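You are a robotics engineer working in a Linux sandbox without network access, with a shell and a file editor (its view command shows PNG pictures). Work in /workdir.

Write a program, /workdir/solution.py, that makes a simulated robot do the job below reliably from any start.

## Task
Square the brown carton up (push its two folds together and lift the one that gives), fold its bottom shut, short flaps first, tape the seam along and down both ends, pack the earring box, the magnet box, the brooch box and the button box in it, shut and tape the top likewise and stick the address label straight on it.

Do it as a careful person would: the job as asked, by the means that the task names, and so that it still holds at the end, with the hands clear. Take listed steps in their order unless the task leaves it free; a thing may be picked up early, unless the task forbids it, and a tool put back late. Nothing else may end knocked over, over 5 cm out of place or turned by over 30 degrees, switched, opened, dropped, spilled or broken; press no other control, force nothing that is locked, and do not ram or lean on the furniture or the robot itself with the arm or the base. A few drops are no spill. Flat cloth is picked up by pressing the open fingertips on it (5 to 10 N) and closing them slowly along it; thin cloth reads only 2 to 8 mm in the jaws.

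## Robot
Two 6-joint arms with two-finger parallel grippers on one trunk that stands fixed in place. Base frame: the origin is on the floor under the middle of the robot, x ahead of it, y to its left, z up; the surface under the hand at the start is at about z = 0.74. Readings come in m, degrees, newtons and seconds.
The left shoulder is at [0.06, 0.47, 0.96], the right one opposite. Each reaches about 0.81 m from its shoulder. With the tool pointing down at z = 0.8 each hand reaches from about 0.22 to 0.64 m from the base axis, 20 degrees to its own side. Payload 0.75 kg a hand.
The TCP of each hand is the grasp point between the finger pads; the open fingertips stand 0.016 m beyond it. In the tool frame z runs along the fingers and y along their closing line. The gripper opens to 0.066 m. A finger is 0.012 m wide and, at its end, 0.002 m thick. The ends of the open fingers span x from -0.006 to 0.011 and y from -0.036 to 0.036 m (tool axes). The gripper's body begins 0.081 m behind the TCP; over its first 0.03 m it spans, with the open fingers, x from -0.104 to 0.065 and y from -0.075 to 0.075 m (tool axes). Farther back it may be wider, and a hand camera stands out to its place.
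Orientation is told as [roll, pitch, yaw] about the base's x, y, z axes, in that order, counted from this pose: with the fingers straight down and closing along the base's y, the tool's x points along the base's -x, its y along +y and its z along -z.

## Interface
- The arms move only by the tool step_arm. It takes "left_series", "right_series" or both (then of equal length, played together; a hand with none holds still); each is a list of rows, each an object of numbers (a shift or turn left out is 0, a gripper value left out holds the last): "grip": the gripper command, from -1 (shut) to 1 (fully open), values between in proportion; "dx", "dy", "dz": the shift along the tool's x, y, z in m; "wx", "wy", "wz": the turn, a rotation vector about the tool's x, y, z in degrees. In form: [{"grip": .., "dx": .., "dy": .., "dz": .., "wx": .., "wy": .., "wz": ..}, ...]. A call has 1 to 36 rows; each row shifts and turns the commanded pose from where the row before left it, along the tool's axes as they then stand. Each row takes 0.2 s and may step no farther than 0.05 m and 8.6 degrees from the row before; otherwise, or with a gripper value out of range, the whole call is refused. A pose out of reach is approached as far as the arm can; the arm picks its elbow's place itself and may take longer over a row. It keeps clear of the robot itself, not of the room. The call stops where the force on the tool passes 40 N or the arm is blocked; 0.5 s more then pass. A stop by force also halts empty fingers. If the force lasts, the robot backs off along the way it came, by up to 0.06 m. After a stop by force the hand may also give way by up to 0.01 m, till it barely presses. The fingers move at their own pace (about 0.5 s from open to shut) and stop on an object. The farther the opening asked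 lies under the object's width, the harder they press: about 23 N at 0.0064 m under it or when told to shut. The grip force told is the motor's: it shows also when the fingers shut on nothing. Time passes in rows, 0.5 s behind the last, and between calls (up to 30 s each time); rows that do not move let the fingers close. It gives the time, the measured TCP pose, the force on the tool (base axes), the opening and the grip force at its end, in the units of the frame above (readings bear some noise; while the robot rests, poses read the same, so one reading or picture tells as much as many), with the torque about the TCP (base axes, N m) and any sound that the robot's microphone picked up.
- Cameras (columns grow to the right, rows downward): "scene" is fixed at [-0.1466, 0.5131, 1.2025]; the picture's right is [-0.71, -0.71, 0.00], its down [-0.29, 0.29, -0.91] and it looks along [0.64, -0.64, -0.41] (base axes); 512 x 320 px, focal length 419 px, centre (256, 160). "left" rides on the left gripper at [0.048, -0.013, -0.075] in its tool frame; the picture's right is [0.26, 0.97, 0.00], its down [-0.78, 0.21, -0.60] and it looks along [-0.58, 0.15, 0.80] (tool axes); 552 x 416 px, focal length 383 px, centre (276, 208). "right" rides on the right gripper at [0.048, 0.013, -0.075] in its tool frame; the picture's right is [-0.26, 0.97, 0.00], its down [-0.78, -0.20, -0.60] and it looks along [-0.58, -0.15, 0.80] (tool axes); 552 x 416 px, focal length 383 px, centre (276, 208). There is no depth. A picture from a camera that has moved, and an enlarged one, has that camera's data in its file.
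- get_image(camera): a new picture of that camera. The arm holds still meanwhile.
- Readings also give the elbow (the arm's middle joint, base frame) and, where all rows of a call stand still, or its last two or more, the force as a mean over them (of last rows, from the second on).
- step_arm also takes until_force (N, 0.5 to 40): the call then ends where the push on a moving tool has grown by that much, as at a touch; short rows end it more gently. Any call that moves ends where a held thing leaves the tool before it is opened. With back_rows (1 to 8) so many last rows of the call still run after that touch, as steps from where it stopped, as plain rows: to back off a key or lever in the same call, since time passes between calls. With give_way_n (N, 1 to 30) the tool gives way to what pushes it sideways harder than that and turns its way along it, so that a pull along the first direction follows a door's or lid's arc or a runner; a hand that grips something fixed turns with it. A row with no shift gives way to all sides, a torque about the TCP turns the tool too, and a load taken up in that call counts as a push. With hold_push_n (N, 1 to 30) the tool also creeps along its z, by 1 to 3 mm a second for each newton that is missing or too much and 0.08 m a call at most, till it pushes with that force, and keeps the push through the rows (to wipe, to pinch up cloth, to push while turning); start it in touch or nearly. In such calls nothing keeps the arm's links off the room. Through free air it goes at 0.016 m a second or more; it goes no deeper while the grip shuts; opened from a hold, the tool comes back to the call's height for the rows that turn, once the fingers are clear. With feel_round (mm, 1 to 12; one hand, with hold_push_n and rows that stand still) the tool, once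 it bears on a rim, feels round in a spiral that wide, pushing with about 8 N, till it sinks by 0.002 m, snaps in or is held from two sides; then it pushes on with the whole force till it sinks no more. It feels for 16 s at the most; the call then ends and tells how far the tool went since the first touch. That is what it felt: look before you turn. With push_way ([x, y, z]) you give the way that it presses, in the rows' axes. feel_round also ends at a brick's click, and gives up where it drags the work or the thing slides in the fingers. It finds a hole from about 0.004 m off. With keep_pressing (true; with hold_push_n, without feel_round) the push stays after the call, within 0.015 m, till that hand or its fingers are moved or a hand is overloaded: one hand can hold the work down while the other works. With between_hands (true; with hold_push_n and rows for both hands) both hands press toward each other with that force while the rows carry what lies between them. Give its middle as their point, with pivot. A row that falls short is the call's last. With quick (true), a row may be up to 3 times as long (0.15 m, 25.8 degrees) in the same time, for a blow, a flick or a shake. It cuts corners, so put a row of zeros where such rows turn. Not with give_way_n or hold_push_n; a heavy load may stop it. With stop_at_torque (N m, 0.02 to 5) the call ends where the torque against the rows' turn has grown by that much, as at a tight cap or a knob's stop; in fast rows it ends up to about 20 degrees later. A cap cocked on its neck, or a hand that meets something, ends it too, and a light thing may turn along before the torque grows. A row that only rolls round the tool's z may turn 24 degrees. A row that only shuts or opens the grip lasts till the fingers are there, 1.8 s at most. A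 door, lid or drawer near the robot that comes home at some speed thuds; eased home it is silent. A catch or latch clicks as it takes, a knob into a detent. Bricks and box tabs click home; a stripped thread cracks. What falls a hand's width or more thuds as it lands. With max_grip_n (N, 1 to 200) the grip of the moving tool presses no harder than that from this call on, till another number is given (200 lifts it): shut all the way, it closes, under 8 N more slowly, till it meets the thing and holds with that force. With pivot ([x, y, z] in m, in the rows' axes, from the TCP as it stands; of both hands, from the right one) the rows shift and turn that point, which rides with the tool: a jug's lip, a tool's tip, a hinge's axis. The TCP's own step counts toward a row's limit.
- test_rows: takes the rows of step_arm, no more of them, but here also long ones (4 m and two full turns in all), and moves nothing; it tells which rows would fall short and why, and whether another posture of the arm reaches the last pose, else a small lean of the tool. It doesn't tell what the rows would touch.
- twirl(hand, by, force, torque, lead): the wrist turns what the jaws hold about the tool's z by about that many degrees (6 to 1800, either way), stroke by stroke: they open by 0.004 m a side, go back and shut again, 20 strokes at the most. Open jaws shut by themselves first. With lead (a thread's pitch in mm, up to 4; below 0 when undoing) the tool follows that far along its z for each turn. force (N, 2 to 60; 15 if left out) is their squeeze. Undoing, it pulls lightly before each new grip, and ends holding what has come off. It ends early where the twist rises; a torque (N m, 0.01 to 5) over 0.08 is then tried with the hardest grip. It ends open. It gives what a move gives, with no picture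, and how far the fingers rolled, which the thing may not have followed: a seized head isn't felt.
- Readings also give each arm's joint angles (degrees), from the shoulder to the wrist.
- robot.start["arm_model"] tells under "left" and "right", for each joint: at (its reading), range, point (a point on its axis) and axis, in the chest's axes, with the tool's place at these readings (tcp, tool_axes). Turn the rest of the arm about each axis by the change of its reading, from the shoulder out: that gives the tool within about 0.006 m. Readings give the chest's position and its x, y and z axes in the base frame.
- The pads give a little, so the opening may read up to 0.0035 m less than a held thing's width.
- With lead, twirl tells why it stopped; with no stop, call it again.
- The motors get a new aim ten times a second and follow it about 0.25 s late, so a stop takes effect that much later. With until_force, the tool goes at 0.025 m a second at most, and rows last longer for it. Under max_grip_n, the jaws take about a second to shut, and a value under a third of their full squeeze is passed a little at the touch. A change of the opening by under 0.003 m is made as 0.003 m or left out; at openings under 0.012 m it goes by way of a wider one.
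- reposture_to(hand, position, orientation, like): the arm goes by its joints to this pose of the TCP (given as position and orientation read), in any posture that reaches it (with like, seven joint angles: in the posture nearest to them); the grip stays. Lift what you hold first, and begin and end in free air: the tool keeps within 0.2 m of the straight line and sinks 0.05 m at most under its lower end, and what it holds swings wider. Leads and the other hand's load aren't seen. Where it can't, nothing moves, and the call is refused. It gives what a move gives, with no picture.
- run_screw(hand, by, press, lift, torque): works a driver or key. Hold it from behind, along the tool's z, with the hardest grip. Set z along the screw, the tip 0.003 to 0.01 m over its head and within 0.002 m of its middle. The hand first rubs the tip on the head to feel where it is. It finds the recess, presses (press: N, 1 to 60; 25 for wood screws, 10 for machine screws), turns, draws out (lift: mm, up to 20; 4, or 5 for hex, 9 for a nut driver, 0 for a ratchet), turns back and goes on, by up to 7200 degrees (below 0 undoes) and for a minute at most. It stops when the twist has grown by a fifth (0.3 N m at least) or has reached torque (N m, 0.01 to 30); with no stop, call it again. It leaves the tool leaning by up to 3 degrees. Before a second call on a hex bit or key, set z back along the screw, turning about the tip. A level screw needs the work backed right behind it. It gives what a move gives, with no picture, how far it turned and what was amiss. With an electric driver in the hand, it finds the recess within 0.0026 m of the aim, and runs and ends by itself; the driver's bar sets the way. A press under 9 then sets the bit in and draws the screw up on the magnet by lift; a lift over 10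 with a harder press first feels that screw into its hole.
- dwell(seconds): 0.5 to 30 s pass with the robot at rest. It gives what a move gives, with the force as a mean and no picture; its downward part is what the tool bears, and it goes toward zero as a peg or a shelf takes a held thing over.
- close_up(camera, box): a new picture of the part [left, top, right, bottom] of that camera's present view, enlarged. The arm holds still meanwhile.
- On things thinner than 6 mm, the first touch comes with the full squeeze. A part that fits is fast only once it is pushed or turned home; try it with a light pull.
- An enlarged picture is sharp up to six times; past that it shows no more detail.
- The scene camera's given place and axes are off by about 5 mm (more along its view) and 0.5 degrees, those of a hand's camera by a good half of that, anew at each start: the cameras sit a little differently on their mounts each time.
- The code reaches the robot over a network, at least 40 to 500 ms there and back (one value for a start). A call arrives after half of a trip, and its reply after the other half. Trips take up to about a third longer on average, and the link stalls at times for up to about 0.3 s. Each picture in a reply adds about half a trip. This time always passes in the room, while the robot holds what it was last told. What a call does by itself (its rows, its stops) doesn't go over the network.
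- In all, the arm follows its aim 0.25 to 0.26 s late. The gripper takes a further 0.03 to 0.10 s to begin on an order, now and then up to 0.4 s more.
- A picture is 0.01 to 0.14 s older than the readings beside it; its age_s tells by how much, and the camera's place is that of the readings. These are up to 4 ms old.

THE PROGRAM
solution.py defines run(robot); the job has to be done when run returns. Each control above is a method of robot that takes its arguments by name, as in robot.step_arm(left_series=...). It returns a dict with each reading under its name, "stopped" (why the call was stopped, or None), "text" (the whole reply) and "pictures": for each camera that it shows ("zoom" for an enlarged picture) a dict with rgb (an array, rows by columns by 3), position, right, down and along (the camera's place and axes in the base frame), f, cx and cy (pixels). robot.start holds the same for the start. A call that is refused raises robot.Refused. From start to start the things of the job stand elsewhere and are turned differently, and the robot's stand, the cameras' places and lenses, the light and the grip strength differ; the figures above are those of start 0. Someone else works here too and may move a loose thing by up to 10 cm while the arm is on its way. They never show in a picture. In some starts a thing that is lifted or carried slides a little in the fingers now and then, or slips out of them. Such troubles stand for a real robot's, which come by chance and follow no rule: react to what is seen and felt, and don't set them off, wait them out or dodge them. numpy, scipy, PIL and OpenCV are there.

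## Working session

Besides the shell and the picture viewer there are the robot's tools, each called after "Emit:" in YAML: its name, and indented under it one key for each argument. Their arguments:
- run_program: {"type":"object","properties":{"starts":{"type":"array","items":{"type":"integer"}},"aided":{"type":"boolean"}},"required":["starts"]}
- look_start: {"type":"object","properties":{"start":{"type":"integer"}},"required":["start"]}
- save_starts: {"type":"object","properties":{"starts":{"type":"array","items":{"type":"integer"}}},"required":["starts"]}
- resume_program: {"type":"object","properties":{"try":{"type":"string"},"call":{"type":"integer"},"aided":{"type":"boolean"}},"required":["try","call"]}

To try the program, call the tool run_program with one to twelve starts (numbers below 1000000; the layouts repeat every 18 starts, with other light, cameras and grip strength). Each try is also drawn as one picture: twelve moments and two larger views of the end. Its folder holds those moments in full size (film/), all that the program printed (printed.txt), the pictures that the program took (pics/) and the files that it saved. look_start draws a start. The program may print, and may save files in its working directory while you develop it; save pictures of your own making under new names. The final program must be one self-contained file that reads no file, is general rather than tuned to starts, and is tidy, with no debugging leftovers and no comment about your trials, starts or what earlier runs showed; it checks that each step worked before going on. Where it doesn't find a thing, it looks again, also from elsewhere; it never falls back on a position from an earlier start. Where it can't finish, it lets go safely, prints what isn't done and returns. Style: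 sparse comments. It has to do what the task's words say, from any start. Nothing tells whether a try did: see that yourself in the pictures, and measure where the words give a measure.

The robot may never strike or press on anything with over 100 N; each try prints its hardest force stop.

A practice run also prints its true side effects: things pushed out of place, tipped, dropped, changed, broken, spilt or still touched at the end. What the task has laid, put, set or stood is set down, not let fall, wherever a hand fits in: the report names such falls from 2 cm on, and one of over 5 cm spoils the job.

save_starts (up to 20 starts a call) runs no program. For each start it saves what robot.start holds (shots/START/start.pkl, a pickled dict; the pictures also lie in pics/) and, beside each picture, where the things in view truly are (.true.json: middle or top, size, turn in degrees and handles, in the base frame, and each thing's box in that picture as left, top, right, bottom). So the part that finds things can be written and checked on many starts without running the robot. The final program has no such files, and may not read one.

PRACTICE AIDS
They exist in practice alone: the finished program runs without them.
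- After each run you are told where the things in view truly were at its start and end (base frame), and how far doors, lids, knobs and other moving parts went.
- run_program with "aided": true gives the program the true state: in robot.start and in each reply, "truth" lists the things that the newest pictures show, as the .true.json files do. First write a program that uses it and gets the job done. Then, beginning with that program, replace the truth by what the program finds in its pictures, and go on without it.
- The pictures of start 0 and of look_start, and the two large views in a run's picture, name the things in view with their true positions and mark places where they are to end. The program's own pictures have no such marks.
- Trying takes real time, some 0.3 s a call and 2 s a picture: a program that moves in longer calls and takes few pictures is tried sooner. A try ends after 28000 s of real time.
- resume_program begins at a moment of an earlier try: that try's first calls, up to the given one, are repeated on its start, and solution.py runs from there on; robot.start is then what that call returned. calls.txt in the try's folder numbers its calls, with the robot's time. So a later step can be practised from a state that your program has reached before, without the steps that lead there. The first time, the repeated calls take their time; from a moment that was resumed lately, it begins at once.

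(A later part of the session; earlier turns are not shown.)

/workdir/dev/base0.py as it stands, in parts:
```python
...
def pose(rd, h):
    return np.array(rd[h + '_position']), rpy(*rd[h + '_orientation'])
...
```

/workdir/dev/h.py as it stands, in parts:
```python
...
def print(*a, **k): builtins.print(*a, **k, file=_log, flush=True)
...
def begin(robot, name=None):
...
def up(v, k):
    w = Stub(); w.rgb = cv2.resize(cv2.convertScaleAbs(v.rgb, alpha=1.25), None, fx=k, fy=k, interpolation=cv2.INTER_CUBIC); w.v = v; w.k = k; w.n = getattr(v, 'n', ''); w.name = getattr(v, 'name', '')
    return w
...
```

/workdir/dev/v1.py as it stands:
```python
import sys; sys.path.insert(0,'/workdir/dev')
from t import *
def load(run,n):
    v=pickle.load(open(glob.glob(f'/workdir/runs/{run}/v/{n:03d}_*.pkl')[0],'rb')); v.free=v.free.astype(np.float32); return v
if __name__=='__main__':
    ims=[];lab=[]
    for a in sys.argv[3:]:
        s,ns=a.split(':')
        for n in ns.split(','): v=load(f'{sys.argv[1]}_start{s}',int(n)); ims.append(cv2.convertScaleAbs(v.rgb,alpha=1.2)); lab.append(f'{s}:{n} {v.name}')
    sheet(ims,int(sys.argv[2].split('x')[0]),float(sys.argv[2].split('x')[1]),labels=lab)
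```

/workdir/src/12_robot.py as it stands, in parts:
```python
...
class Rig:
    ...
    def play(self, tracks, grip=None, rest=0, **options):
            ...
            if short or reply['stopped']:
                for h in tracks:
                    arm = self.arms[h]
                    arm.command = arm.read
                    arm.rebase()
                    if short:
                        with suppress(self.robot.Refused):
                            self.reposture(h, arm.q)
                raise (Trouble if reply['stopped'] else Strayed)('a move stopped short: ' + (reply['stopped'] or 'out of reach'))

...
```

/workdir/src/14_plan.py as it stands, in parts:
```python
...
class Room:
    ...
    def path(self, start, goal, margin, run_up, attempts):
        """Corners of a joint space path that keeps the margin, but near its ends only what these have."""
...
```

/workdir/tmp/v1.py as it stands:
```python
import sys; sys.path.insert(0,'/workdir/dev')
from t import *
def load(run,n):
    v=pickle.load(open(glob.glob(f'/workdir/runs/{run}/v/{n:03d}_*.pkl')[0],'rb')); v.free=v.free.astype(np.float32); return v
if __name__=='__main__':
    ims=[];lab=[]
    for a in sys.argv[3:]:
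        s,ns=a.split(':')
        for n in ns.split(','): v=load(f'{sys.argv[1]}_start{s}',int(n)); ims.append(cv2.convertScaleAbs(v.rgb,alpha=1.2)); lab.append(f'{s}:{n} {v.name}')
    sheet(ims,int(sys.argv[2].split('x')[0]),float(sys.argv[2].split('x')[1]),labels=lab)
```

```bash
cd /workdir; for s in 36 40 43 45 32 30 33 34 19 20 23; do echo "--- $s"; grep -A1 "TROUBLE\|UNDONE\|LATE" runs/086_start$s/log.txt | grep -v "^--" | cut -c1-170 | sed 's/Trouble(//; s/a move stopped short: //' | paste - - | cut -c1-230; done
```

```text
--- 36
UNDONE [] 922 1973.2 09:36 cpu 129	
--- 40
TROUBLE 297 seal 'stopped in row 8 (right hand): the held thing left the tool; the commanded pose is now the measured one')	      at seal > take_gun > move > play
TROUBLE 601 fill 'stopped in row 4 (left hand): the held thing left the tool; the commanded pose is now the measured one')	      at fill > pack > take_box > move > play
TROUBLE 838 label 'no free way for the left arm')	      at stick_label > lay_label > enter > travel > route
TROUBLE 844 label 'no free way for the left arm')	      at stick_label > lay_label > enter > travel > route
UNDONE [] 902 1656.2 09:24 cpu 218	
--- 43
TROUBLE 454 stand 'stopped in row 23 (right hand): the force on the tool passed its limit at 40 N (the readings are from after the stop); th	      at erect > square > push_folds > move > play
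TROUBLE 469 stand 'stopped in row 4 (right hand): the force on the tool passed its limit at 40 N (the readings are from after the stop); the	      at erect > square > push_folds > press > move > play
TROUBLE 484 stand 'stopped in row 4 (right hand): the force on the tool passed its limit at 40 N (the readings are from after the stop); the	      at erect > square > push_folds > press > move > play
TROUBLE 499 stand 'stopped in row 4 (right hand): the force on the tool passed its limit at 40 N (the readings are from after the stop); the	      at erect > square > push_folds > press > move > play
UNDONE ['square the carton up', 'fold the bottom shut', 'tape the bottom', 'turn the carton over', 'pack the boxes', 'fold the top shut', 'tape the top', 'stick the label	
--- 45
TROUBLE 576 fill 'no way to pick the brooch box up')	      at fill > pack > take_box > reach > enter
TROUBLE 830 seal2 'the tape does not cover the seam')	      at seal
TROUBLE 962 label 'no free way for the left arm')	      at stick_label > lay_label > enter > travel > route
TROUBLE 968 label 'no free way for the left arm')	      at stick_label > lay_label > enter > travel > route
TROUBLE 973 label 'no free way for the left arm')	      at stick_label > lay_label > enter > travel > route
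UNDONE [] 1043 2235.5 09:58 cpu 343	
--- 32
TROUBLE 851 label 'no free way for the left arm')	      at stick_label > lay_label > enter > travel > route
TROUBLE 857 label 'no free way for the left arm')	      at stick_label > lay_label > enter > travel > route
TROUBLE 862 label 'no free way for the left arm')	      at stick_label > lay_label > enter > travel > route
TROUBLE 867 label 'no free way for the left arm')	      at stick_label > lay_label > enter > travel > route
UNDONE ['stick the label on'] 878 1737.5 09:29 cpu 285	
--- 30
TROUBLE 784 seal2 'the tape does not cover the seam')	      at seal
UNDONE [] 965 1974.5 09:40 cpu 138	
--- 33
TROUBLE 686 seal2 'the tape does not cover the seam')	      at seal
TROUBLE 810 seal2 'the tape does not cover the seam')	      at seal
UNDONE [] 895 2019.5 09:40 cpu 145	
--- 34
UNDONE [] 801 1372.6 09:06 cpu 92	
--- 19
UNDONE [] 804 1444.9 09:10 cpu 106	
--- 20
TROUBLE 505 fill 'stopped in row 4 (left hand): the held thing left the tool; the commanded pose is now the measured one')	      at fill > pack > take_box > move > play
TROUBLE 792 seal2 'the tape does not cover the seam')	      at seal
TROUBLE 929 seal2 'the tape does not cover the seam')	      at seal
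TROUBLE 1054 seal2 'the tape does not cover the seam')	      at seal
TROUBLE 1178 seal2 'the tape does not cover the seam')	      at seal
UNDONE ['tape the top', 'stick the label on'] 1196 2628.7 10:18 cpu 203	
--- 23
TROUBLE 238 stand 'there is no room to take the carton')	      at erect > bring > draw_near
TROUBLE 242 stand 'there is no room to take the carton')	      at erect > bring > draw_near
TROUBLE 244 stand 'there is no room to take the carton')	      at erect > bring > draw_near
TROUBLE 246 stand 'there is no room to take the carton')	      at erect > bring > draw_near
UNDONE ['square the carton up', 'fold the bottom shut', 'tape the bottom', 'turn the carton over', 'pack the boxes', 'fold the top shut', 'tape the top', 'stick the label	
```

```bash
cd /workdir && cat dev/tp | head -30; dev/tp 086 2>&1 | cut -c1-220
```

```text
#!/usr/bin/env python3
# tp RUN : compact table of all tapings
import sys, glob, re, numpy as np
for f in sorted(glob.glob(f'/workdir/runs/{sys.argv[1]}_start*/log.txt')):
    s=open(f).read()
    for part in re.split(r'(?=#\d+ tape the seam)', s)[1:]:
        part=re.split(r'\n== ',part)[0]
        R=re.findall(r'\[ *(-?\d+)\. +-?\d+\. +(-?\d+)\.\] \[ *(-?\d+)\. +(-?\d+)\. +(-?\d+)\.\] (-?\d+) ([\d.]+) \[(.*?)\]',part)
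        if not R: continue
        T=[[float(x) for x in t.split()] for t in re.findall(r'tape \w+ \[(.*?)\]',part)]; ends=[t for t in T if len(t)==3]
        pick=lambda rows:' '.join(f"{r[2]}/{r[4]}g{float(r[6])*1e4-200:.0f}" for r in rows)
        obs=re.search(r'obs .* carton \S+ yaw \S+ .* d(\d+)',part)
        print(f.split('start')[1][:-8],part.split()[0],'|',pick(R[1:2]),'|',pick([R[k] for k in (5,8,10,11,13) if k<len(R)]),'|',pick(R[14:19:2]),'give',R[-1][5],'d',obs and obs[1],'snap' if 'snap' in part else 'NOSNAP','BAD' if 'not cover' in part else 'ok', ' '.join(''.join('+' if 0.13<x<5 else '-' if x<5 else '?' for x in t) for t in ends))
19 #281 | 113/-25g21 | 54/14g18 5/14g18 -55/12g18 -87/10g18 -102/9g18 | -115/-10g21 -114/-46g22 -113/-77g22 give 8 d 4 snap ok +++ +++
19 #660 | 114/-25g21 | 55/13g18 6/12g18 -54/8g21 -86/7g21 -99/5g21 | -111/-15g21 -109/-48g22 -108/-76g24 give 8 d 3 snap ok +++ +++ +++
20 #296 | 110/-23g25 | 55/14g19 6/14g19 -56/10g21 -88/8g23 -102/7g23 | -108/-9g32 -107/-41g35 -107/-74g35 give 11 d 2 snap ok +++ +++
20 #698 | 111/-23g25 | 54/13g19 4/13g19 -60/11g19 -92/10g21 -112/7g21 | -108/-6g25 -107/-39g28 -107/-70g28 give 11 d 3 snap BAD --- --- ---
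20 #835 | 112/-25g28 | 54/14g19 5/13g19 -56/9g21 -89/8g21 -104/7g21 | -106/-8g28 -105/-39g30 -104/-72g30 give 11 d 6 snap BAD --- --- ---
20 #963 | 110/-23g28 | 53/13g19 3/13g19 -60/11g19 -92/10g19 -114/3g19 | -108/-7g23 -108/-40g23 -107/-70g23 give 10 d 3 snap BAD +-- +-- +--
20 #1088 | 106/-24g32 | 51/13g19 -0/13g19 -61/10g19 -92/9g19 -114/3g19 | -106/-6g25 -106/-40g25 -105/-70g28 give 11 d 4 snap BAD +-- +-- +--
30 #329 | 115/-26g20 | 54/13g17 8/13g17 -54/8g20 -88/8g20 -102/7g20 | -113/-10g20 -112/-44g20 -111/-76g20 give 8 d 3 snap ok +++ +++
30 #704 | 115/-22g24 | 53/13g17 4/14g17 -58/12g20 -90/10g20 -106/9g20 | -113/-7g20 -112/-43g20 -112/-74g20 give 8 d 3 snap BAD --- --- ---
30 #826 | 115/-24g24 | 53/13g17 6/13g17 -55/11g20 -88/10g20 -104/9g20 | -111/-9g20 -111/-45g20 -110/-76g20 give 8 d 3 snap ok +++ +++
32 #360 | 106/-26g27 | 55/14g18 9/14g18 -57/5g30 -90/2g30 -102/2g27 | -109/-13g35 -107/-48g35 -107/-79g35 give 11 d 2 snap ok +++ --- +++
32 #748 | 111/-23g24 | 56/16g18 8/15g18 -54/5g30 -87/3g30 -99/2g27 | -108/-13g30 -108/-48g30 -107/-70g30 give 11 d 5 snap ok +++ --- +++
33 #212 | 107/-23g27 | 54/13g18 3/14g18 -58/10g21 -88/9g21 -102/8g21 | -110/-9g33 -110/-43g33 -109/-75g33 give 10 d 2 snap ok ??? +++ +++
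33 #594 | 109/-23g25 | 52/14g18 8/13g18 -56/7g25 -88/4g25 -102/3g25 | -108/-12g31 -107/-47g31 -107/-72g31 give 11 d 6 snap BAD +++ +++ +++ +++
33 #717 | 107/-24g29 | 53/17g18 4/15g21 -56/5g31 -89/2g31 -102/-0g29 | -106/-14g31 -105/-49g31 -104/-72g31 give 11 d 9 snap BAD ??? +++ +++ +++
34 #291 | 112/-24g20 | 54/15g17 7/15g17 -53/10g20 -85/8g20 -102/8g20 | -114/-13g23 -112/-47g23 -112/-78g23 give 8 d 3 snap ok +++ +++ +++
34 #660 | 114/-22g20 | 54/13g17 5/13g17 -56/11g17 -89/9g20 -103/9g20 | -113/-10g20 -111/-44g20 -110/-75g20 give 8 d 2 snap ok +++ +++ +++ +++
36 #353 | 107/-23g28 | 55/13g19 7/14g20 -54/6g28 -87/4g28 -99/4g26 | -106/-12g34 -106/-46g34 -106/-76g36 give 11 d 4 snap ok +++ +++ +++
36 #765 | 109/-24g26 | 54/14g19 7/14g20 -55/7g26 -86/5g26 -101/3g28 | -107/-12g34 -107/-46g34 -106/-69g34 give 11 d 3 snap ok +++ +++ +++
40 #329 | 112/-25g23 | 54/16g17 10/16g17 -52/6g29 -83/4g29 -97/2g29 | -108/-18g32 -108/-51g32 -107/-83g32 give 11 d 3 snap ok +++ --- +++
40 #736 | 114/-24g23 | 56/13g17 11/13g20 -50/7g23 -82/4g23 -97/2g26 | -103/-16g32 -103/-49g32 -102/-71g32 give 11 d 6 snap ok +++ --- +++
45 #351 | 111/-24g25 | 52/12g16 8/12g16 -54/7g23 -87/6g23 -103/8g18 | -114/-12g21 -113/-48g23 -112/-79g23 give 8 d 5 snap ok +++ --- +++
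45 #735 | 111/-21g23 | 54/19g16 7/17g18 -54/8g27 -86/6g27 -101/4g27 | -114/-15g27 -112/-50g29 -110/-70g31 give 8 d 7 snap BAD 
45 #868 | 115/-21g21 | 54/14g16 9/14g16 -54/10g21 -85/9g21 -100/7g21 | -108/-8g21 -106/-44g23 -106/-74g23 give 11 d 6 snap ok +++ ++- +++
```

```bash
cd /workdir && awk '/== seal2/{n++} n==1' runs/086_start20/log.txt | cut -c1-170
```

```text
== seal2 661 1343.5 08:56
#662 move the carton: [(0.412, -0.135, -42), (1, 20, 30, 180)] {l: (24, 19), r: (36, 37)} 0s
   unm #667-669 carton [387,41,792] yaw -85 roll -179 [90,90,90,90,90,51,90,50,83] d1 a0.82/100 s1.0 err [0,1,0] 0.2  0s
   obs #676-678 carton [414,-134,792] yaw -43 roll 180 [89,90,90,90,90,53,90,53,81] d6 a0.81/90 s1.4 err [1,-1,0] 0.2 [0,0,0,0,0,2,2,3,-7] 0s
#679 pick the tape gun up: [0, 42] {r: (37, 23)} 0s
   unm #683-685 gun [449,-595,771] yaw 12 d1 a0.84/45 s1.3 err [1,-2,0] 0.5 0s
#690 hold the gun up: [0.13, 0.09, 80] {r: (53, 41)} 0s
   obs #693-697 gun [527,-238,1076] yaw -53 d4 a0.78/117 s1.7 err [0,-3,-2] 1s
#698 tape the seam: [34] {r: (22, 20)} 0s
   unm #700-701 carton [414,-133,792] yaw -43 roll 180 [89,90,90,90,90,52,90,50,81] d3 a0.88/188 s1.2 err [1,0,0] 0.1 [0,0,0,0,0,1,2,0,-7] 0s
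#705 hold the carton: [-0.07, 42] {l: (27, 24)} 0s
   TEXT 711 ['heard: rip']
      [121.  -0. -42.] [113.   0. -41.] 7 0.0223 [15.   2.1 -4.4]
   TEXT 713 ['heard: rip']
      [121.  -0. -22.] [111.  -2. -23.] 7 0.0225 [  4.   -1.8 -12.6]
      [121.  -0.  -3.] [110.  -2.  -3.] 7 0.0225 [  4.2  -2.7 -12.4]
   TEXT 716 ['heard: rip']
      [86. -0. 12.] [89.  1. 12.] 0 0.0219 [ 8.3  3.8 15.8]
      [70.  0. 12.] [75. -1. 13.] 0 0.0219 [11.7  7.6  4.1]
   TEXT 719 ['heard: rip']
      [50.  0. 12.] [54. -3. 13.] 0 0.0219 [11.6  6.3  6.1]
   TEXT 720 ['heard: rip']
      [30. -0. 12.] [34. -3. 13.] 0 0.0219 [11.4  7.7  4.8]
      [30. -0. 12.] [31. -5. 13.] 0 0.0219 [-0.4 -0.8 -5.3]
   TEXT 726 ['heard: rip']
      [ 0.  0. 12.] [ 4. -1. 13.] 0 0.0219 [ -4.1 -11.3   0.3]
   TEXT 727 ['heard: rip']
      [-30.   0.  12.] [-27.  -0.  13.] 0 0.0219 [ -3.  -11.3  -0.3]
   TEXT 728 ['heard: rip']
      [-60.  -0.  12.] [-60.   0.  11.] 0 0.0219 [ -1.9 -13.4   0.7]
   TEXT 729 ['heard: rip']
      [-90.   0.  12.] [-92.   2.  10.] 0 0.0221 [ -0.2 -15.5  -0.6]
#729 hold the carton: [-0.02, -55, 72, 1] {l: (7, 13)} 0s
      [-90.   0.  12.] [-95.   3.  11.] 2 0.0219 [ 1.2 14.4 -2.2]
      [-104.    0.   12.] [-112.    1.    7.] 2 0.0221 [ -0.5 -15.2  -3.7]
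      [-121.    0.  -12.] [-108.    2.   -6.] 11 0.0225 [-3.  20.7 -7.2]
      [-121.    0.  -30.] [-107.    5.  -23.] 11 0.0228 [-2.7  5.3  0.3]
      [-121.    0.  -45.] [-107.    4.  -39.] 11 0.0228 [-1.9  5.7  1.5]
      [-121.    0.  -60.] [-107.    4.  -53.] 11 0.0228 [-1.8  4.6  0.1]
      [-121.    0.  -76.] [-107.    3.  -70.] 11 0.0228 [-2.4  2.9  1. ]
   TEXT 753 ['heard: snap']
   obs #758-763 carton [414,-133,792] yaw -43 roll 180 [89,90,90,90,90,90,90,90,90] d3 a0.85/213 s1.1 err [1,0,0] 0.1  1s
#763 hold the gun up: [0.13, 0.09, 80] {r: (54, 64)} 0s
   obs #765-770 gun [532,-231,1075] yaw 8 d28 a0.62/244 s1.5 err [4,1,-3] 3s
#770 put the tape gun back: [0, 0, 0] {r: (36, 13)} 0s
   obs #779-781 gun [443,-599,771] yaw 14 d18 a0.71/76 s1.3 err [1,-2,-1] 0.7 0s
      tape left [ 9.    9.    9.    9.    9.    9.    9.    9.   10.01  9.99  0.61  0.61  0.63] [0 0 0 0 0 0 0 0 2 2 3 3 3]
      tape scene [9.95 9.92 9.92 9.91 0.55 0.52 0.54 0.53 0.52 0.52 0.51 0.51 9.86] [0 0 0 0 4 4 4 4 3 3 1 1 0]
      tape right [ 0.55  0.57  0.6   0.57  0.51  0.45  0.38  0.29  0.16  0.01 -0.11 -0.19 -0.23] [4 4 4 4 4 4 4 4 4 4 4 3 1]
      tape left [-0.03  0.   -0.  ] [4 4 4]
      tape left [-0.02 -0.04  0.  ] [4 4 4]
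      tape left [-0.06 -0.02 -0.01] [4 4 4]
TROUBLE 792 seal2 Trouble('the tape does not cover the seam')
      at seal
MARK trouble2_20 call 792 086_start20
   obs #795-806 carton [413,-134,792] yaw -43 roll 180 [89,90,90,90,90,87,85,85,90] d7 a0.86/459 s0.7 err [1,-1,1] 0.2 [0,0,0,0,0,-4,-5,-6,0] 14s
```

```bash
cd /workdir && cat > dev/tq <<'EOF'
#!/usr/bin/env python3
# tq RUN : near-end detail of all tapings
import sys, glob, re, numpy as np
for f in sorted(glob.glob(f'/workdir/runs/{sys.argv[1]}_start*/log.txt')):
    s=open(f).read()
    for part in re.split(r'(?=#\d+ tape the seam)', s)[1:]:
        part=re.split(r'\n== ',part)[0]; L=part.split('\n'); out=''; k=0
        for l in L:
            m=re.search(r'\[ *(-?\d+)\. +-?\d+\. +(-?\d+)\.\] \[ *(-?\d+)\. +(-?\d+)\. +(-?\d+)\.\] (-?\d+) ([\d.]+)',l)
            if m:
                k+=1
                out+= f' {m[3]}/{m[5]} ' if k>=12 and k<=16 else '.'
            elif 'heard' in l: out+=''.join({'rip':'r','snap':'S'}.get(w.strip(" ']"),'?') for w in l.split('heard:')[1].split(','))
            elif 'hold the carton' in l: out+='H'
        g=re.findall(r'obs .* gun \[\d+,-?\d+,1?\d\d\d\] yaw (\S+) d(\d+)',part)
        print(f.split('start')[1][:-8],part.split()[0],re.search(r'seam: \[(\d*)',part)[1],out,'gun d',g and g[0][1],'BAD' if 'not cover' in part else 'ok')
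EOF
chmod +x dev/tq; dev/tq 086; for s in 33 45; do grep -B9 "does not cover" runs/086_start$s/log.txt | grep "tape \|TROUB" | cut -c1-150; done
```

```text
19 #281 28 Hr.r.r.r..r.r..r.r.r.r -87/10 H -90/10 r -102/9 r -115/-10 r -114/-31 ...S gun d 15 ok
19 #660 31 Hr.r.r.r..r.r..r.rr.r.r -86/7 H -87/6 r -99/5 r -111/-15 r -109/-33 Sr..r.S gun d 11 ok
20 #296 28 Hr.r.r.r..r.r..r.rr.r.r -88/8 H -91/8 r -102/7 r -108/-9 r -107/-27 ...S gun d 15 ok
20 #698 34 Hr.r..r..r.r..r.r.r.r -92/10 H -95/11  -112/7  -108/-6  -107/-23 ...S gun d 28 BAD
20 #835 34 Hr.r..rr.r.r.r..r.r.r.r -89/8 H -89/7 r -104/7  -106/-8  -105/-25 .Sr.r.S gun d 14 BAD
20 #963 34 Hr.r.r.r.r.r.r..r.r.r.r -92/10 H -95/10  -114/3 r -108/-7  -108/-25 ...S gun d 10 BAD
20 #1088 34 Hr.r.r.r.r.r.r..r.r.r.r -92/9 H -95/9  -114/3  -106/-6  -106/-24 ...S gun d 21 BAD
30 #329 28 Hr.r.r.r..r.r..r.r.rr.r -88/8 H -93/8 r -102/7 r -113/-10 r -112/-29 r...S gun d 6 ok
30 #704 34 Hr..r.r.r.r.r..r.r.r.r -90/10 Hr -93/10  -106/9  -113/-7  -112/-28 Sr...rS gun d 6 BAD
30 #826 34 Hrr..r.r.r.r.r..r.rr.r.r -88/10 Hr -91/9  -104/9  -111/-9  -110/-29 r.Sr.r.rS gun d 3 ok
32 #360 28 Hr.r..r..r.r..r.r.r.r -90/2 H -89/5 r -102/2 r -109/-13 r -108/-33 ...S gun d 6 ok
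32 #748 34 Hr...rr..r.r..r.r.r.r -87/3 H -86/3  -99/2 r -108/-13 r -108/-32 Sr..r.S gun d 9 ok
33 #212 28 Hr.r..r.r.r.r.r.r.r.r.r -88/9 H -92/8 r -102/8 r -110/-9 r -110/-28 ...S gun d 16 ok
33 #594 31 Hr.r..rr..r.r..r.r.r.r -88/4 H -87/4 r -102/3 r -108/-12 r -108/-31 Sr..r.S gun d 17 BAD
33 #717 34 Hr.r.r.r..r.r..r.r.. -89/2 H -89/1  -102/-0 Sr -106/-14 rSr -105/-35 .r.r.S gun d 10 BAD
34 #291 28 Hr.r.r.rr..r.r..r.r.r.r -85/8 H -90/9 r -102/8 r -114/-13 r -112/-31 ...S gun d 5 ok
34 #660 31 Hr.r.r.r.r.r.r..r.rr.r.r -89/9 H -91/9 r -103/9 r -113/-10 r -111/-29 Sr..r.S gun d 5 ok
36 #353 28 Hr..r.r..r.r..r.r.r.r -87/4 H -88/6 r -99/4 r -106/-12 r -106/-31 ...S gun d 17 ok
36 #765 34 Hr.r.r.r..r.r..r.r.r.r -86/5 H -88/4 r -101/3 r -107/-12 rSr -107/-32 r.r..S gun d 9 ok
40 #329 28 Hr.r.r.r..r.r..r.r.r.r -83/4 Hr -85/4  -97/2 rr -108/-18 r -108/-36 ...S gun d 6 ok
40 #736 34 Hr...rr..r.r..r.r.rr.r -82/4 H -81/2 r -97/2 r -103/-16 rSr -103/-34 .r..S gun d 14 ok
45 #351 28 Hr.r.r.r..r.r..r.r.rr.r -87/6 H -94/9 r -103/8 r -114/-12 r -113/-33 ...S gun d 5 ok
45 #735 34 Hr.r.r.r..r.r..... -86/6 HS -90/5  -101/4  -114/-15  -112/-35 ... gun d 14 BAD
45 #868 34 Hr..r.rr.r.r.r..r.r.r.r -85/9 H -87/8 r -100/7 rr -108/-8 r -107/-29 Sr..r.S gun d 6 ok
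#665 put the tape gun back: [0, 0, 0] {r: (36, 14)} 0s
      tape left [9.   9.   9.   9.   9.   9.   9.   9.   8.9  8.91 8.86 8.86 8.86] [0 0 0 0 0 0 0 0 0 0 0 0 0]
      tape scene [0.64 0.65 0.63 0.62 0.64 0.61 0.6  0.62 0.61 0.61 0.59 0.57 0.6 ] [1 1 1 1 1 1 1 1 2 2 2 2 2]
      tape right [0.64 0.61 0.59 0.58 0.55 0.55 0.55 0.53 0.52 0.49 0.49 0.51 0.51] [4 4 4 4 4 4 4 4 4 4 4 4 4]
      tape scene [0.95 0.98 0.95] [1 1 1]
      tape left [0.75 0.72 0.67] [3 4 4]
      tape left [0.84 0.74 0.63] [3 3 4]
      tape left [1.01 1.   0.94] [2 2 2]
TROUBLE 686 seal2 Trouble('the tape does not cover the seam')
#787 put the tape gun back: [0, 0, 0] {r: (31, 22)} 0s
      tape left [ 9.    9.    9.   -0.35 -0.36  0.65  0.66  0.69  0.72  0.72  0.74  0.76  0.77] [0 0 0 1 1 3 4 4 4 4 4 4 4]
      tape scene [9.04 9.02 9.01 9.01 9.   9.94 9.99 9.98 9.98 9.98 9.97 9.96 9.96] [0 0 0 0 0 0 0 0 0 0 0 0 0]
      tape right [0.62 0.58 0.59 0.57 0.59 0.57 0.54 0.54 0.51 0.51 0.5  0.52 0.53] [4 4 4 4 4 4 4 4 4 4 4 4 4]
      tape scene [9.02 9.04 9.08] [0 0 0]
      tape left [0.77 0.7  0.68] [3 4 4]
      tape left [0.87 0.68 0.59] [3 4 4]
      tape left [0.98 0.98 0.95] [2 2 2]
TROUBLE 810 seal2 Trouble('the tape does not cover the seam')
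#811 put the tape gun back: [0, 0, 0] {r: (30, 28)} 0s
      tape left [9.   9.   9.   9.   9.   9.   9.   9.   9.91 9.93 0.6  0.62 0.64] [0 0 0 0 0 0 0 0 2 2 3 3 3]
      tape scene [-0.44 -0.41 -0.01 -0.01  0.   -0.   -0.01 -0.01  0.65  0.64  0.64  0.62  0.6 ] [1 1 2 3 3 3 4 4 4 4 4 4 4]
      tape right [-0.02 -0.01 -0.02 -0.01 -0.01 -0.02 -0.01 -0.    0.1  -0.03 -0.13 -0.2  -0.25] [4 4 4 4 4 4 4 4 4 4 4 1 1]
      tape left [-0.02 -0.02 -0.02 -0.02 -0.02 -0.02 -0.01 -0.01  0.77  0.78  0.8   0.79  0.8 ] [4 4 4 4 4 4 4 4 4 4 4 4 4]
      tape right [-0.02 -0.02 -0.02 -0.01 -0.02 -0.02 -0.01 -0.01  0.54  0.53  0.53  0.53  0.54] [4 4 4 4 4 4 4 4 4 4 4 4 4]
TROUBLE 830 seal2 Trouble('the tape does not cover the seam')
```

```bash
cd /workdir && dev/tq 081; ls runs/086_start33/v | awk -F_ '$1>=675 && $1<=686' | tr '\n' ' ';  ls runs/086_start20/v | awk -F_ '$1>=782 && $1<=792' | tr '\n' ' '; ls runs/086_start20/v | awk -F_ '$1>=1044 && $1<=1054' | tr '\n' ' '; ls runs/086_start30/v | awk -F_ '$1>=774 && $1<=784' | tr '\n' ' '
```

```text
21 #314  Hr.r.r.r.r.r.r.r.r.r.r.r -87/7 H -92/8 r -102/7  -107/-10  -107/-30 ...S gun d 8 BAD
21 #437  Hr.r.r.r..r.r..r.r.r.r -86/5 H -90/6 r -101/5 r -107/-12  -105/-31 ...S? gun d 8 ok
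24 #606  Hr.r.r.r..r.r..r.r.r.r -88/7 H -92/7 r -102/6 r -112/-11 r -111/-30 ...S gun d 6 ok
24 #983  Hr.r.r.r.r.r.r..r.rr.r.r -88/9 H -90/9 r -103/9 r -108/-9 r -108/-28 .Sr..rS gun d 8 ok
26 #284  Hr.r.r.r.r.r.r..r.r.r.r -86/7 H -90/8 r -100/6 r -108/-12 r -108/-31 ...S gun d 5 ok
26 #782  Hr.r.r.r..r.r..r.rr.r.r -87/8 H -88/7 r -102/6  -107/-10  -105/-29 ...S gun d 13 ok
26 #895  Hr.r.r.r.r.r.r..r.rr.r.r -89/7 H -90/6 r -102/6 r -107/-9  -106/-30 .Sr.r.S gun d 6 ok
28 #459  Hr.r.r.r..r.r..r.rr.r.r -83/9 H -87/9 r -98/8 r -105/-12 r -105/-29 ...S gun d 11 ok
28 #901  Hr.r.r.r.r.r.r..r.rr.r.r -87/11 H -90/10 r -103/10 r -108/-8 r -107/-28 Sr..r.S gun d 6 ok
29 #511  Hr.r.r.r.r.r.r.r.r.r.r.r -89/8 H -91/8 r -103/7 r -109/-13  -108/-30 ...S gun d 8 ok
29 #938  Hr.r.r.r..r.r..r.r.r.r -89/5 H -91/4 r -103/3  -107/-12 Sr -106/-32 Sr...S gun d 4 BAD
29 #1073  Hr.r.r.r.r.r.r..r.rr.r.r -88/7 H -88/6 r -102/5  -107/-9  -105/-30 ...S gun d 6 BAD
29 #1186  Hr.r.r.r.r.r.r..r.r.r.r -91/6 H -90/6 r -102/5  -106/-11  -106/-30 ..Sr.S gun d 14 ok
31 #402  Hr.r.r.r..r.r..r.r.r.r -85/11 H -89/10 r -100/9 r -112/-10 r -110/-31 ...S gun d 6 ok
31 #787  Hr..r.r.r.r.r..r.rr.r.r -88/8 Hr -91/8 r -102/7 r -113/-9 r -112/-28 rSr..r.S gun d 4 ok
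35 #648  H.r..rr.r.r.r..r.r.r.r -86/5 H -87/5 r -100/3 Sr -110/-13 r -110/-32 ...S gun d 13 ok
35 #788  Hr.r.r.r..r.r..r.r.r.r -87/1 H -88/3  -99/2 r -106/-16 r -105/-32 ...S gun d 12 ok
35 #1227  Hr.r.r.r..r.r.r..r.r.r -82/-3 Hr -84/0  -96/-1 r -103/-17 r -103/-36 Sr..r.S gun d 9 ok
675_scene.pkl 678_right.pkl 679_scene.pkl 682_left.pkl 684_left.pkl 686_left.pkl 782_left.pkl 783_scene.pkl 786_right.pkl 788_left.pkl 790_left.pkl 792_left.pkl 1046_right.pkl 1048_left.pkl 1050_left.pkl 1052_left.pkl 1054_left.pkl 774_left.pkl 775_right.pkl 776_scene.pkl 777_left.pkl 778_scene.pkl 780_left.pkl 782_left.pkl 784_left.pkl 
```

```bash
cd /workdir && awk '/#735 tape the seam/{f=1} f{print; if(++n>40) exit}' runs/086_start45/log.txt | cut -c1-130 | grep -v "^   TEXT.*rip'" ; python3 dev/v1.py 086 4x0.7 33:682,684,686 20:788,790,1052 30:780,782; python3 - <<'EOF'
import re,glob,numpy as np
for f in sorted(glob.glob('/workdir/runs/086_start*/log.txt')):
    s=open(f).read()
    for part in re.split(r'(?=#\d+ tape the seam)', s)[1:]:
        part=re.split(r'\n== ',part)[0]
        R=re.findall(r'\[ *(-?\d+)\. +-?\d+\. +(-?\d+)\.\] \[ *(-?\d+)\. +(-?\d+)\. +(-?\d+)\.\] (-?\d+) ([\d.]+) \[(.*?)\]',part)
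        F=[np.array([float(x) for x in r[-1].split()])@[-.74,.67,0] for r in R[15:19]]
        print(f.split('start')[1][:-8],part.split()[0],np.round(F).astype(int),'BAD'*('not cover' in part),end='; ')
EOF
```

```text
#735 tape the seam: [34] {r: (22, 20)} 0s
   unm #737-738 carton [414,-134,787] yaw -43 roll -179 [92,90,90,90,90,53,87,53,90] d2 a0.73/138 s1.6 err [3,-3,-1] 0.1  0s
#740 hold the carton: [-0.07, 42] {l: (27, 24)} 0s
      [121.  -0. -42.] [114.   2. -38.] 7 0.0221 [15.7  1.8 -3.7]
      [121.  -0. -22.] [111.  -0. -21.] 7 0.0223 [  3.   -2.4 -11.9]
      [121.  -0.  -3.] [111.   0.  -2.] 7 0.0223 [  3.9  -3.8 -13. ]
      [86.  0. 12.] [85.  2. 18.] -2 0.0218 [ 7.2  4.2 15.7]
      [70.  0. 12.] [73.  1. 18.] -2 0.0216 [9.9 5.  6.5]
      [50.  0. 12.] [54. -1. 19.] -2 0.0216 [9.5 5.1 7.1]
      [30.  0. 12.] [34. -1. 19.] -2 0.0216 [6.8 4.8 6.4]
      [30.  0. 12.] [29.  3. 18.] 0 0.0218 [ 2.3  2.  16. ]
      [ 0.  0. 12.] [ 7.  1. 17.] 0 0.0218 [-2.5 -6.8  6.8]
      [-30.   0.  12.] [-23.  -3.  12.] 0 0.0225 [ -3.2 -10.5   3. ]
      [-60.   0.  12.] [-54.  -5.   8.] 0 0.0227 [ -0.7 -12.3   2.3]
      [-90.   0.  12.] [-86.  -5.   6.] 0 0.0227 [ -0.7 -14.    0.8]
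#765 hold the carton: [-0.02, -55, 72, 1] {l: (7, 13)} 0s
   TEXT 766 ['heard: snap']
      [-90.   0.  12.] [-90.  -2.   5.] 5 0.0227 [-1.2 -2.1  7.6]
      [-104.    0.   12.] [-101.   -3.    4.] 5 0.0227 [  0.5 -15.    1.1]
      [-121.    0.  -12.] [-114.   -4.  -15.] 8 0.0227 [-4.2 20.1 -5.8]
      [-121.    0.  -30.] [-112.   -5.  -35.] 8 0.0229 [-5.3  6.4 -1.1]
      [-121.    0.  -45.] [-112.   -5.  -50.] 8 0.0229 [-4.6  6.6  0. ]
      [-121.    0.  -60.] [-111.   -5.  -65.] 8 0.0229 [-4.1  4.  -1. ]
      [-121.    0.  -76.] [-110.    1.  -70.] 8 0.0231 [-4.6  9.4  4. ]
   obs #799-804 carton [413,-134,786] yaw -42 roll 180 [89,90,90,90,90,90,90,90,90] d7 a0.83/218 s1.2 err [1,-1,-1] 0.2  1s
#804 hold the gun up: [0.13, 0.09, 80] {r: (56, 64)} 0s
   obs #806-811 gun [522,-241,1074] yaw -68 d14 a0.72/162 s1.2 err [0,-3,-5] 2s
#811 put the tape gun back: [0, 0, 0] {r: (30, 28)} 0s
   obs #819-821 gun [451,-579,765] yaw 6 d9 a0.89/144 s1.2 err [0,1,-2] 0.0 0s
      tape left [9.   9.   9.   9.   9.   9.   9.   9.   9.91 9.93 0.6  0.62 0.64] [0 0 0 0 0 0 0 0 2 2 3 3 3]
      tape scene [-0.44 -0.41 -0.01 -0.01  0.   -0.   -0.01 -0.01  0.65  0.64  0.64  0.62  0.6 ] [1 1 2 3 3 3 4 4 4 4 4 4 4]
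      tape right [-0.02 -0.01 -0.02 -0.01 -0.01 -0.02 -0.01 -0.    0.1  -0.03 -0.13 -0.2  -0.25] [4 4 4 4 4 4 4 4 4 4 4 1 1]
      tape left [-0.02 -0.02 -0.02 -0.02 -0.02 -0.02 -0.01 -0.01  0.77  0.78  0.8   0.79  0.8 ] [4 4 4 4 4 4 4 4 4 4 4 4 4]
      tape right [-0.02 -0.02 -0.02 -0.01 -0.02 -0.02 -0.01 -0.01  0.54  0.53  0.53  0.53  0.54] [4 4 4 4 4 4 4 4 4 4 4 4 4]
TROUBLE 830 seal2 Trouble('the tape does not cover the seam')
19 #281 [7 1 7 8] ; 19 #660 [2 7 6 5] ; 20 #296 [8 6 8 8] ; 20 #698 [6 5 4 4] BAD; 20 #835 [5 5 6 0] BAD; 20 #963 [5 5 6 5] BAD; 20 #1088 [5 5 3 6] BAD; 30 #329 [8 8 8 8] ; 30 #704 [7 7 8 6] BAD; 30 #826 [7 7 7 7] ; 32 #360 [6 6 6 6] ; 32 #748 [ 8  8  6 10] ; 33 #212 [8 8 7 7] ; 33 #594 [ 6  7  7 10] BAD; 33 #717 [7 6 7 7] BAD; 34 #291 [8 7 8 7] ; 34 #660 [6 7 7 6] ; 36 #353 [7 7 8 7] ; 36 #765 [ 8  8  8 10] ; 40 #329 [ 8  7 10  8] ; 40 #736 [ 2  7  8 10] ; 45 #351 [8 7 7 7] ; 45 #735 [ 8  8  6 10] BAD; 45 #868 [6 7 8 9] ; 
```

View /workdir/tmp/m.png

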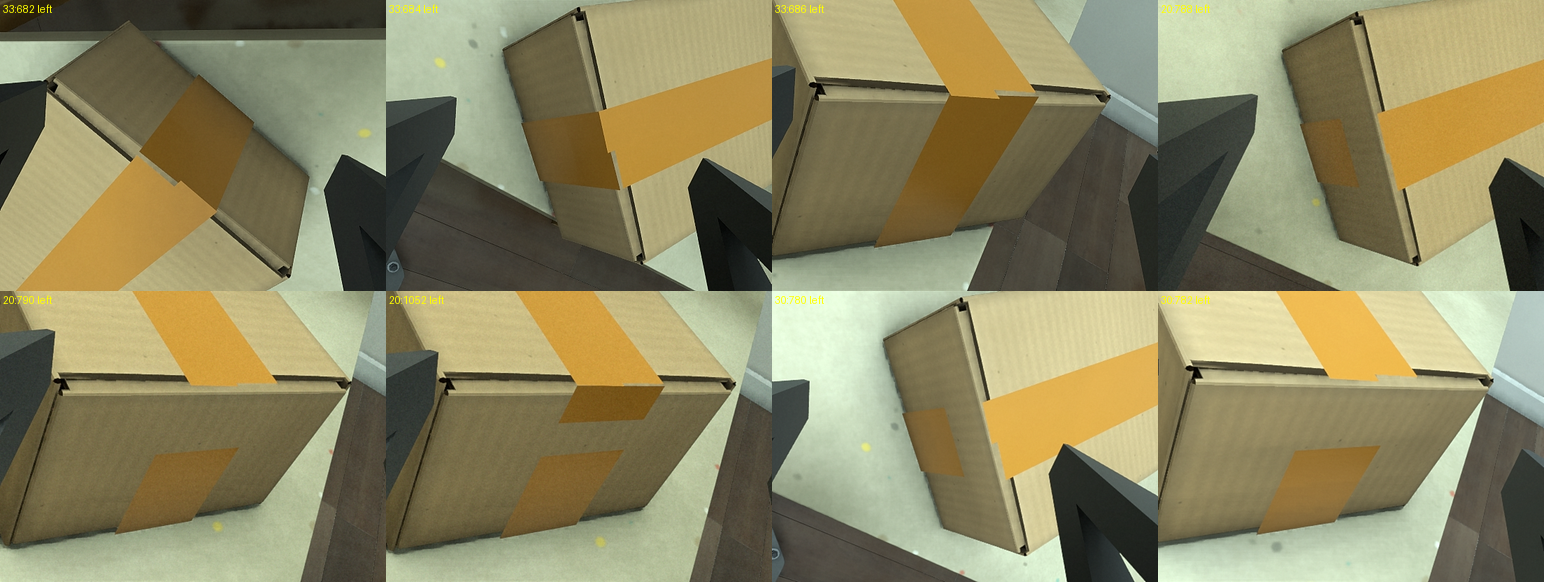

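```bash
cd /workdir && cat > tmp/g4.py <<'EOF'
import sys; sys.path.insert(0,'/workdir/dev')
from t import *
from v1 import load
run=sys.argv[1]
for f in sorted(glob.glob(f'/workdir/runs/{run}_start*/log.txt')):
    st=f.split('start')[1][:-8]; s=open(f).read()
    if 'tape the seam' not in s: continue
    g=begin(None,f'stand_{st}'); out=[]
    for m_ in re.finditer(r'hold the gun up.*\n(?:.*\n)??   obs #(\d+)-(\d+) gun.*\n(.*)',s):
        n=int(m_[1]); V=[load(f'{run}_start{st}',k) for k in range(n,int(m_[2])+1) if glob.glob(f'/workdir/runs/{run}_start{st}/v/{k:03d}_*')]
        r=[v for v in V if v.name=='right']; T=[v.truth['red tape gun'] for v in V if 'red tape gun' in v.truth]
        if not r or not T: continue
        tool=r[0].pose@g.right.lens.inv; M=tool@GUN_GRIP.inv; t=T[0]
        c,h=(M.inv@(g.gauge@vec(*p)) for p in (t['centre'],t['handles'][0])); d=c-h
        tag=re.search(r'#(\d+) tape the seam',m_[3])
        bad=tag and 'not cover' in re.split(r'\n== ',s[m_.end():])[0]
        out.append((f"| #{tag[1]}{'BAD' if bad else ''} " if tag else '-> ')+f"x{c[0]*1000:.0f} sw{np.degrees(np.arctan2(-d[2],d[0])):.1f} in{np.degrees(np.arctan2(d[1],d[0]))-10.2:.1f}")
    print(st,' '.join(out))
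EOF
python3 tmp/g4.py 086; python3 tmp/g4.py 081
```

```text
19 | #281 x-2 sw0.7 in0.4 -> x1 sw1.3 in-3.6 | #660 x0 sw-2.0 in0.3 -> x2 sw-1.6 in-4.2
20 | #296 x-2 sw-1.4 in0.1 -> x4 sw-1.4 in-6.5 | #698BAD x-6 sw-1.0 in0.2 -> x-1 sw-0.8 in-5.2 | #835BAD x-6 sw-0.0 in0.1 -> x-1 sw0.7 in-5.3 | #963BAD x-2 sw1.0 in0.4 -> x2 sw1.3 in-4.0 | #1088BAD x-1 sw-0.3 in-0.0 -> x4 sw-0.9 in-4.7
30 | #329 x3 sw-1.8 in0.2 -> x6 sw-2.7 in-2.1 | #704BAD x2 sw-2.9 in0.2 -> x4 sw-2.8 in-2.4 | #826 x1 sw-3.2 in-0.2 -> x2 sw-3.4 in-1.3
32 -> x2 sw-2.0 in0.8 -> x7 sw-1.5 in-2.0 | #748 x0 sw-0.5 in0.5 -> x4 sw0.3 in-3.8
33 | #212 x-4 sw-2.8 in0.3 -> x-0 sw-3.1 in-3.4 | #594BAD x-3 sw-1.1 in-0.3 -> x1 sw-1.3 in-4.2 | #717BAD x-3 sw-1.5 in-0.3 -> x1 sw-1.7 in-4.1
34 | #291 x-5 sw-6.8 in0.6 -> x-3 sw-6.9 in-1.8 | #660 x-0 sw-1.8 in0.3 -> x1 sw-1.6 in-2.7
36 -> x-5 sw-2.9 in0.2 -> x-0 sw-2.8 in-6.2 -> x-5 sw-1.8 in-5.6
40 | #329 x-5 sw-1.5 in0.5 -> x-0 sw-1.4 in-1.5 | #736 x-5 sw-0.9 in0.4 -> x-2 sw-1.5 in-5.0
45 | #351 x1 sw-2.8 in0.7 -> x4 sw-3.0 in-2.3 | #735BAD x1 sw-2.4 in1.0 -> x7 sw-6.3 in-1.9 | #868 x2 sw-1.3 in0.8 -> x4 sw-1.6 in-1.6
21 | #314BAD x-1 sw-1.4 in0.9 -> x2 sw-1.5 in-3.1 | #437 x-2 sw-0.3 in0.5 -> x2 sw-0.3 in-3.6
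24 | #606 x1 sw-0.5 in0.4 -> x5 sw-0.3 in-3.2 | #983 x1 sw-1.6 in0.1 -> x5 sw-1.6 in-3.3
26 | #284 x1 sw-0.9 in0.2 -> x4 sw-1.1 in-3.1 | #782 x-1 sw-0.1 in0.6 -> x3 sw0.2 in-4.8 | #895 x4 sw-1.5 in-0.4 -> x6 sw-1.5 in-2.8
28 | #459 x-3 sw-1.4 in0.7 -> x2 sw0.5 in-5.0 | #901 x-1 sw0.1 in0.1 -> x4 sw0.5 in-4.9 -> x3 sw-0.6 in-3.9
29 | #511 x-2 sw-1.1 in-0.2 -> x2 sw-0.1 in-4.4 -> x-3 sw0.2 in-0.0 -> x-2 sw-0.2 in0.1 | #938BAD x-3 sw-1.1 in-0.0 -> x2 sw-0.6 in-4.2 | #1073BAD x-2 sw-0.2 in0.1 -> x2 sw-0.2 in-4.0 | #1186 x-2 sw0.6 in0.1 -> x2 sw1.0 in-4.1 -> x2 sw0.6 in-3.2
31 | #402 x-2 sw-11.1 in0.7 -> x0 sw-9.6 in-2.8 | #787 x-3 sw-9.9 in0.1 -> x-1 sw-9.4 in-2.4
35 | #648 x3 sw0.1 in-0.1 -> x16 sw1.2 in-6.4 -> x17 sw2.0 in-5.4 | #788 x0 sw0.7 in0.2 -> x4 sw0.1 in-5.7 -> x4 sw0.5 in-5.0 | #1227 x1 sw-0.9 in0.2 -> x4 sw-1.1 in-5.7
```

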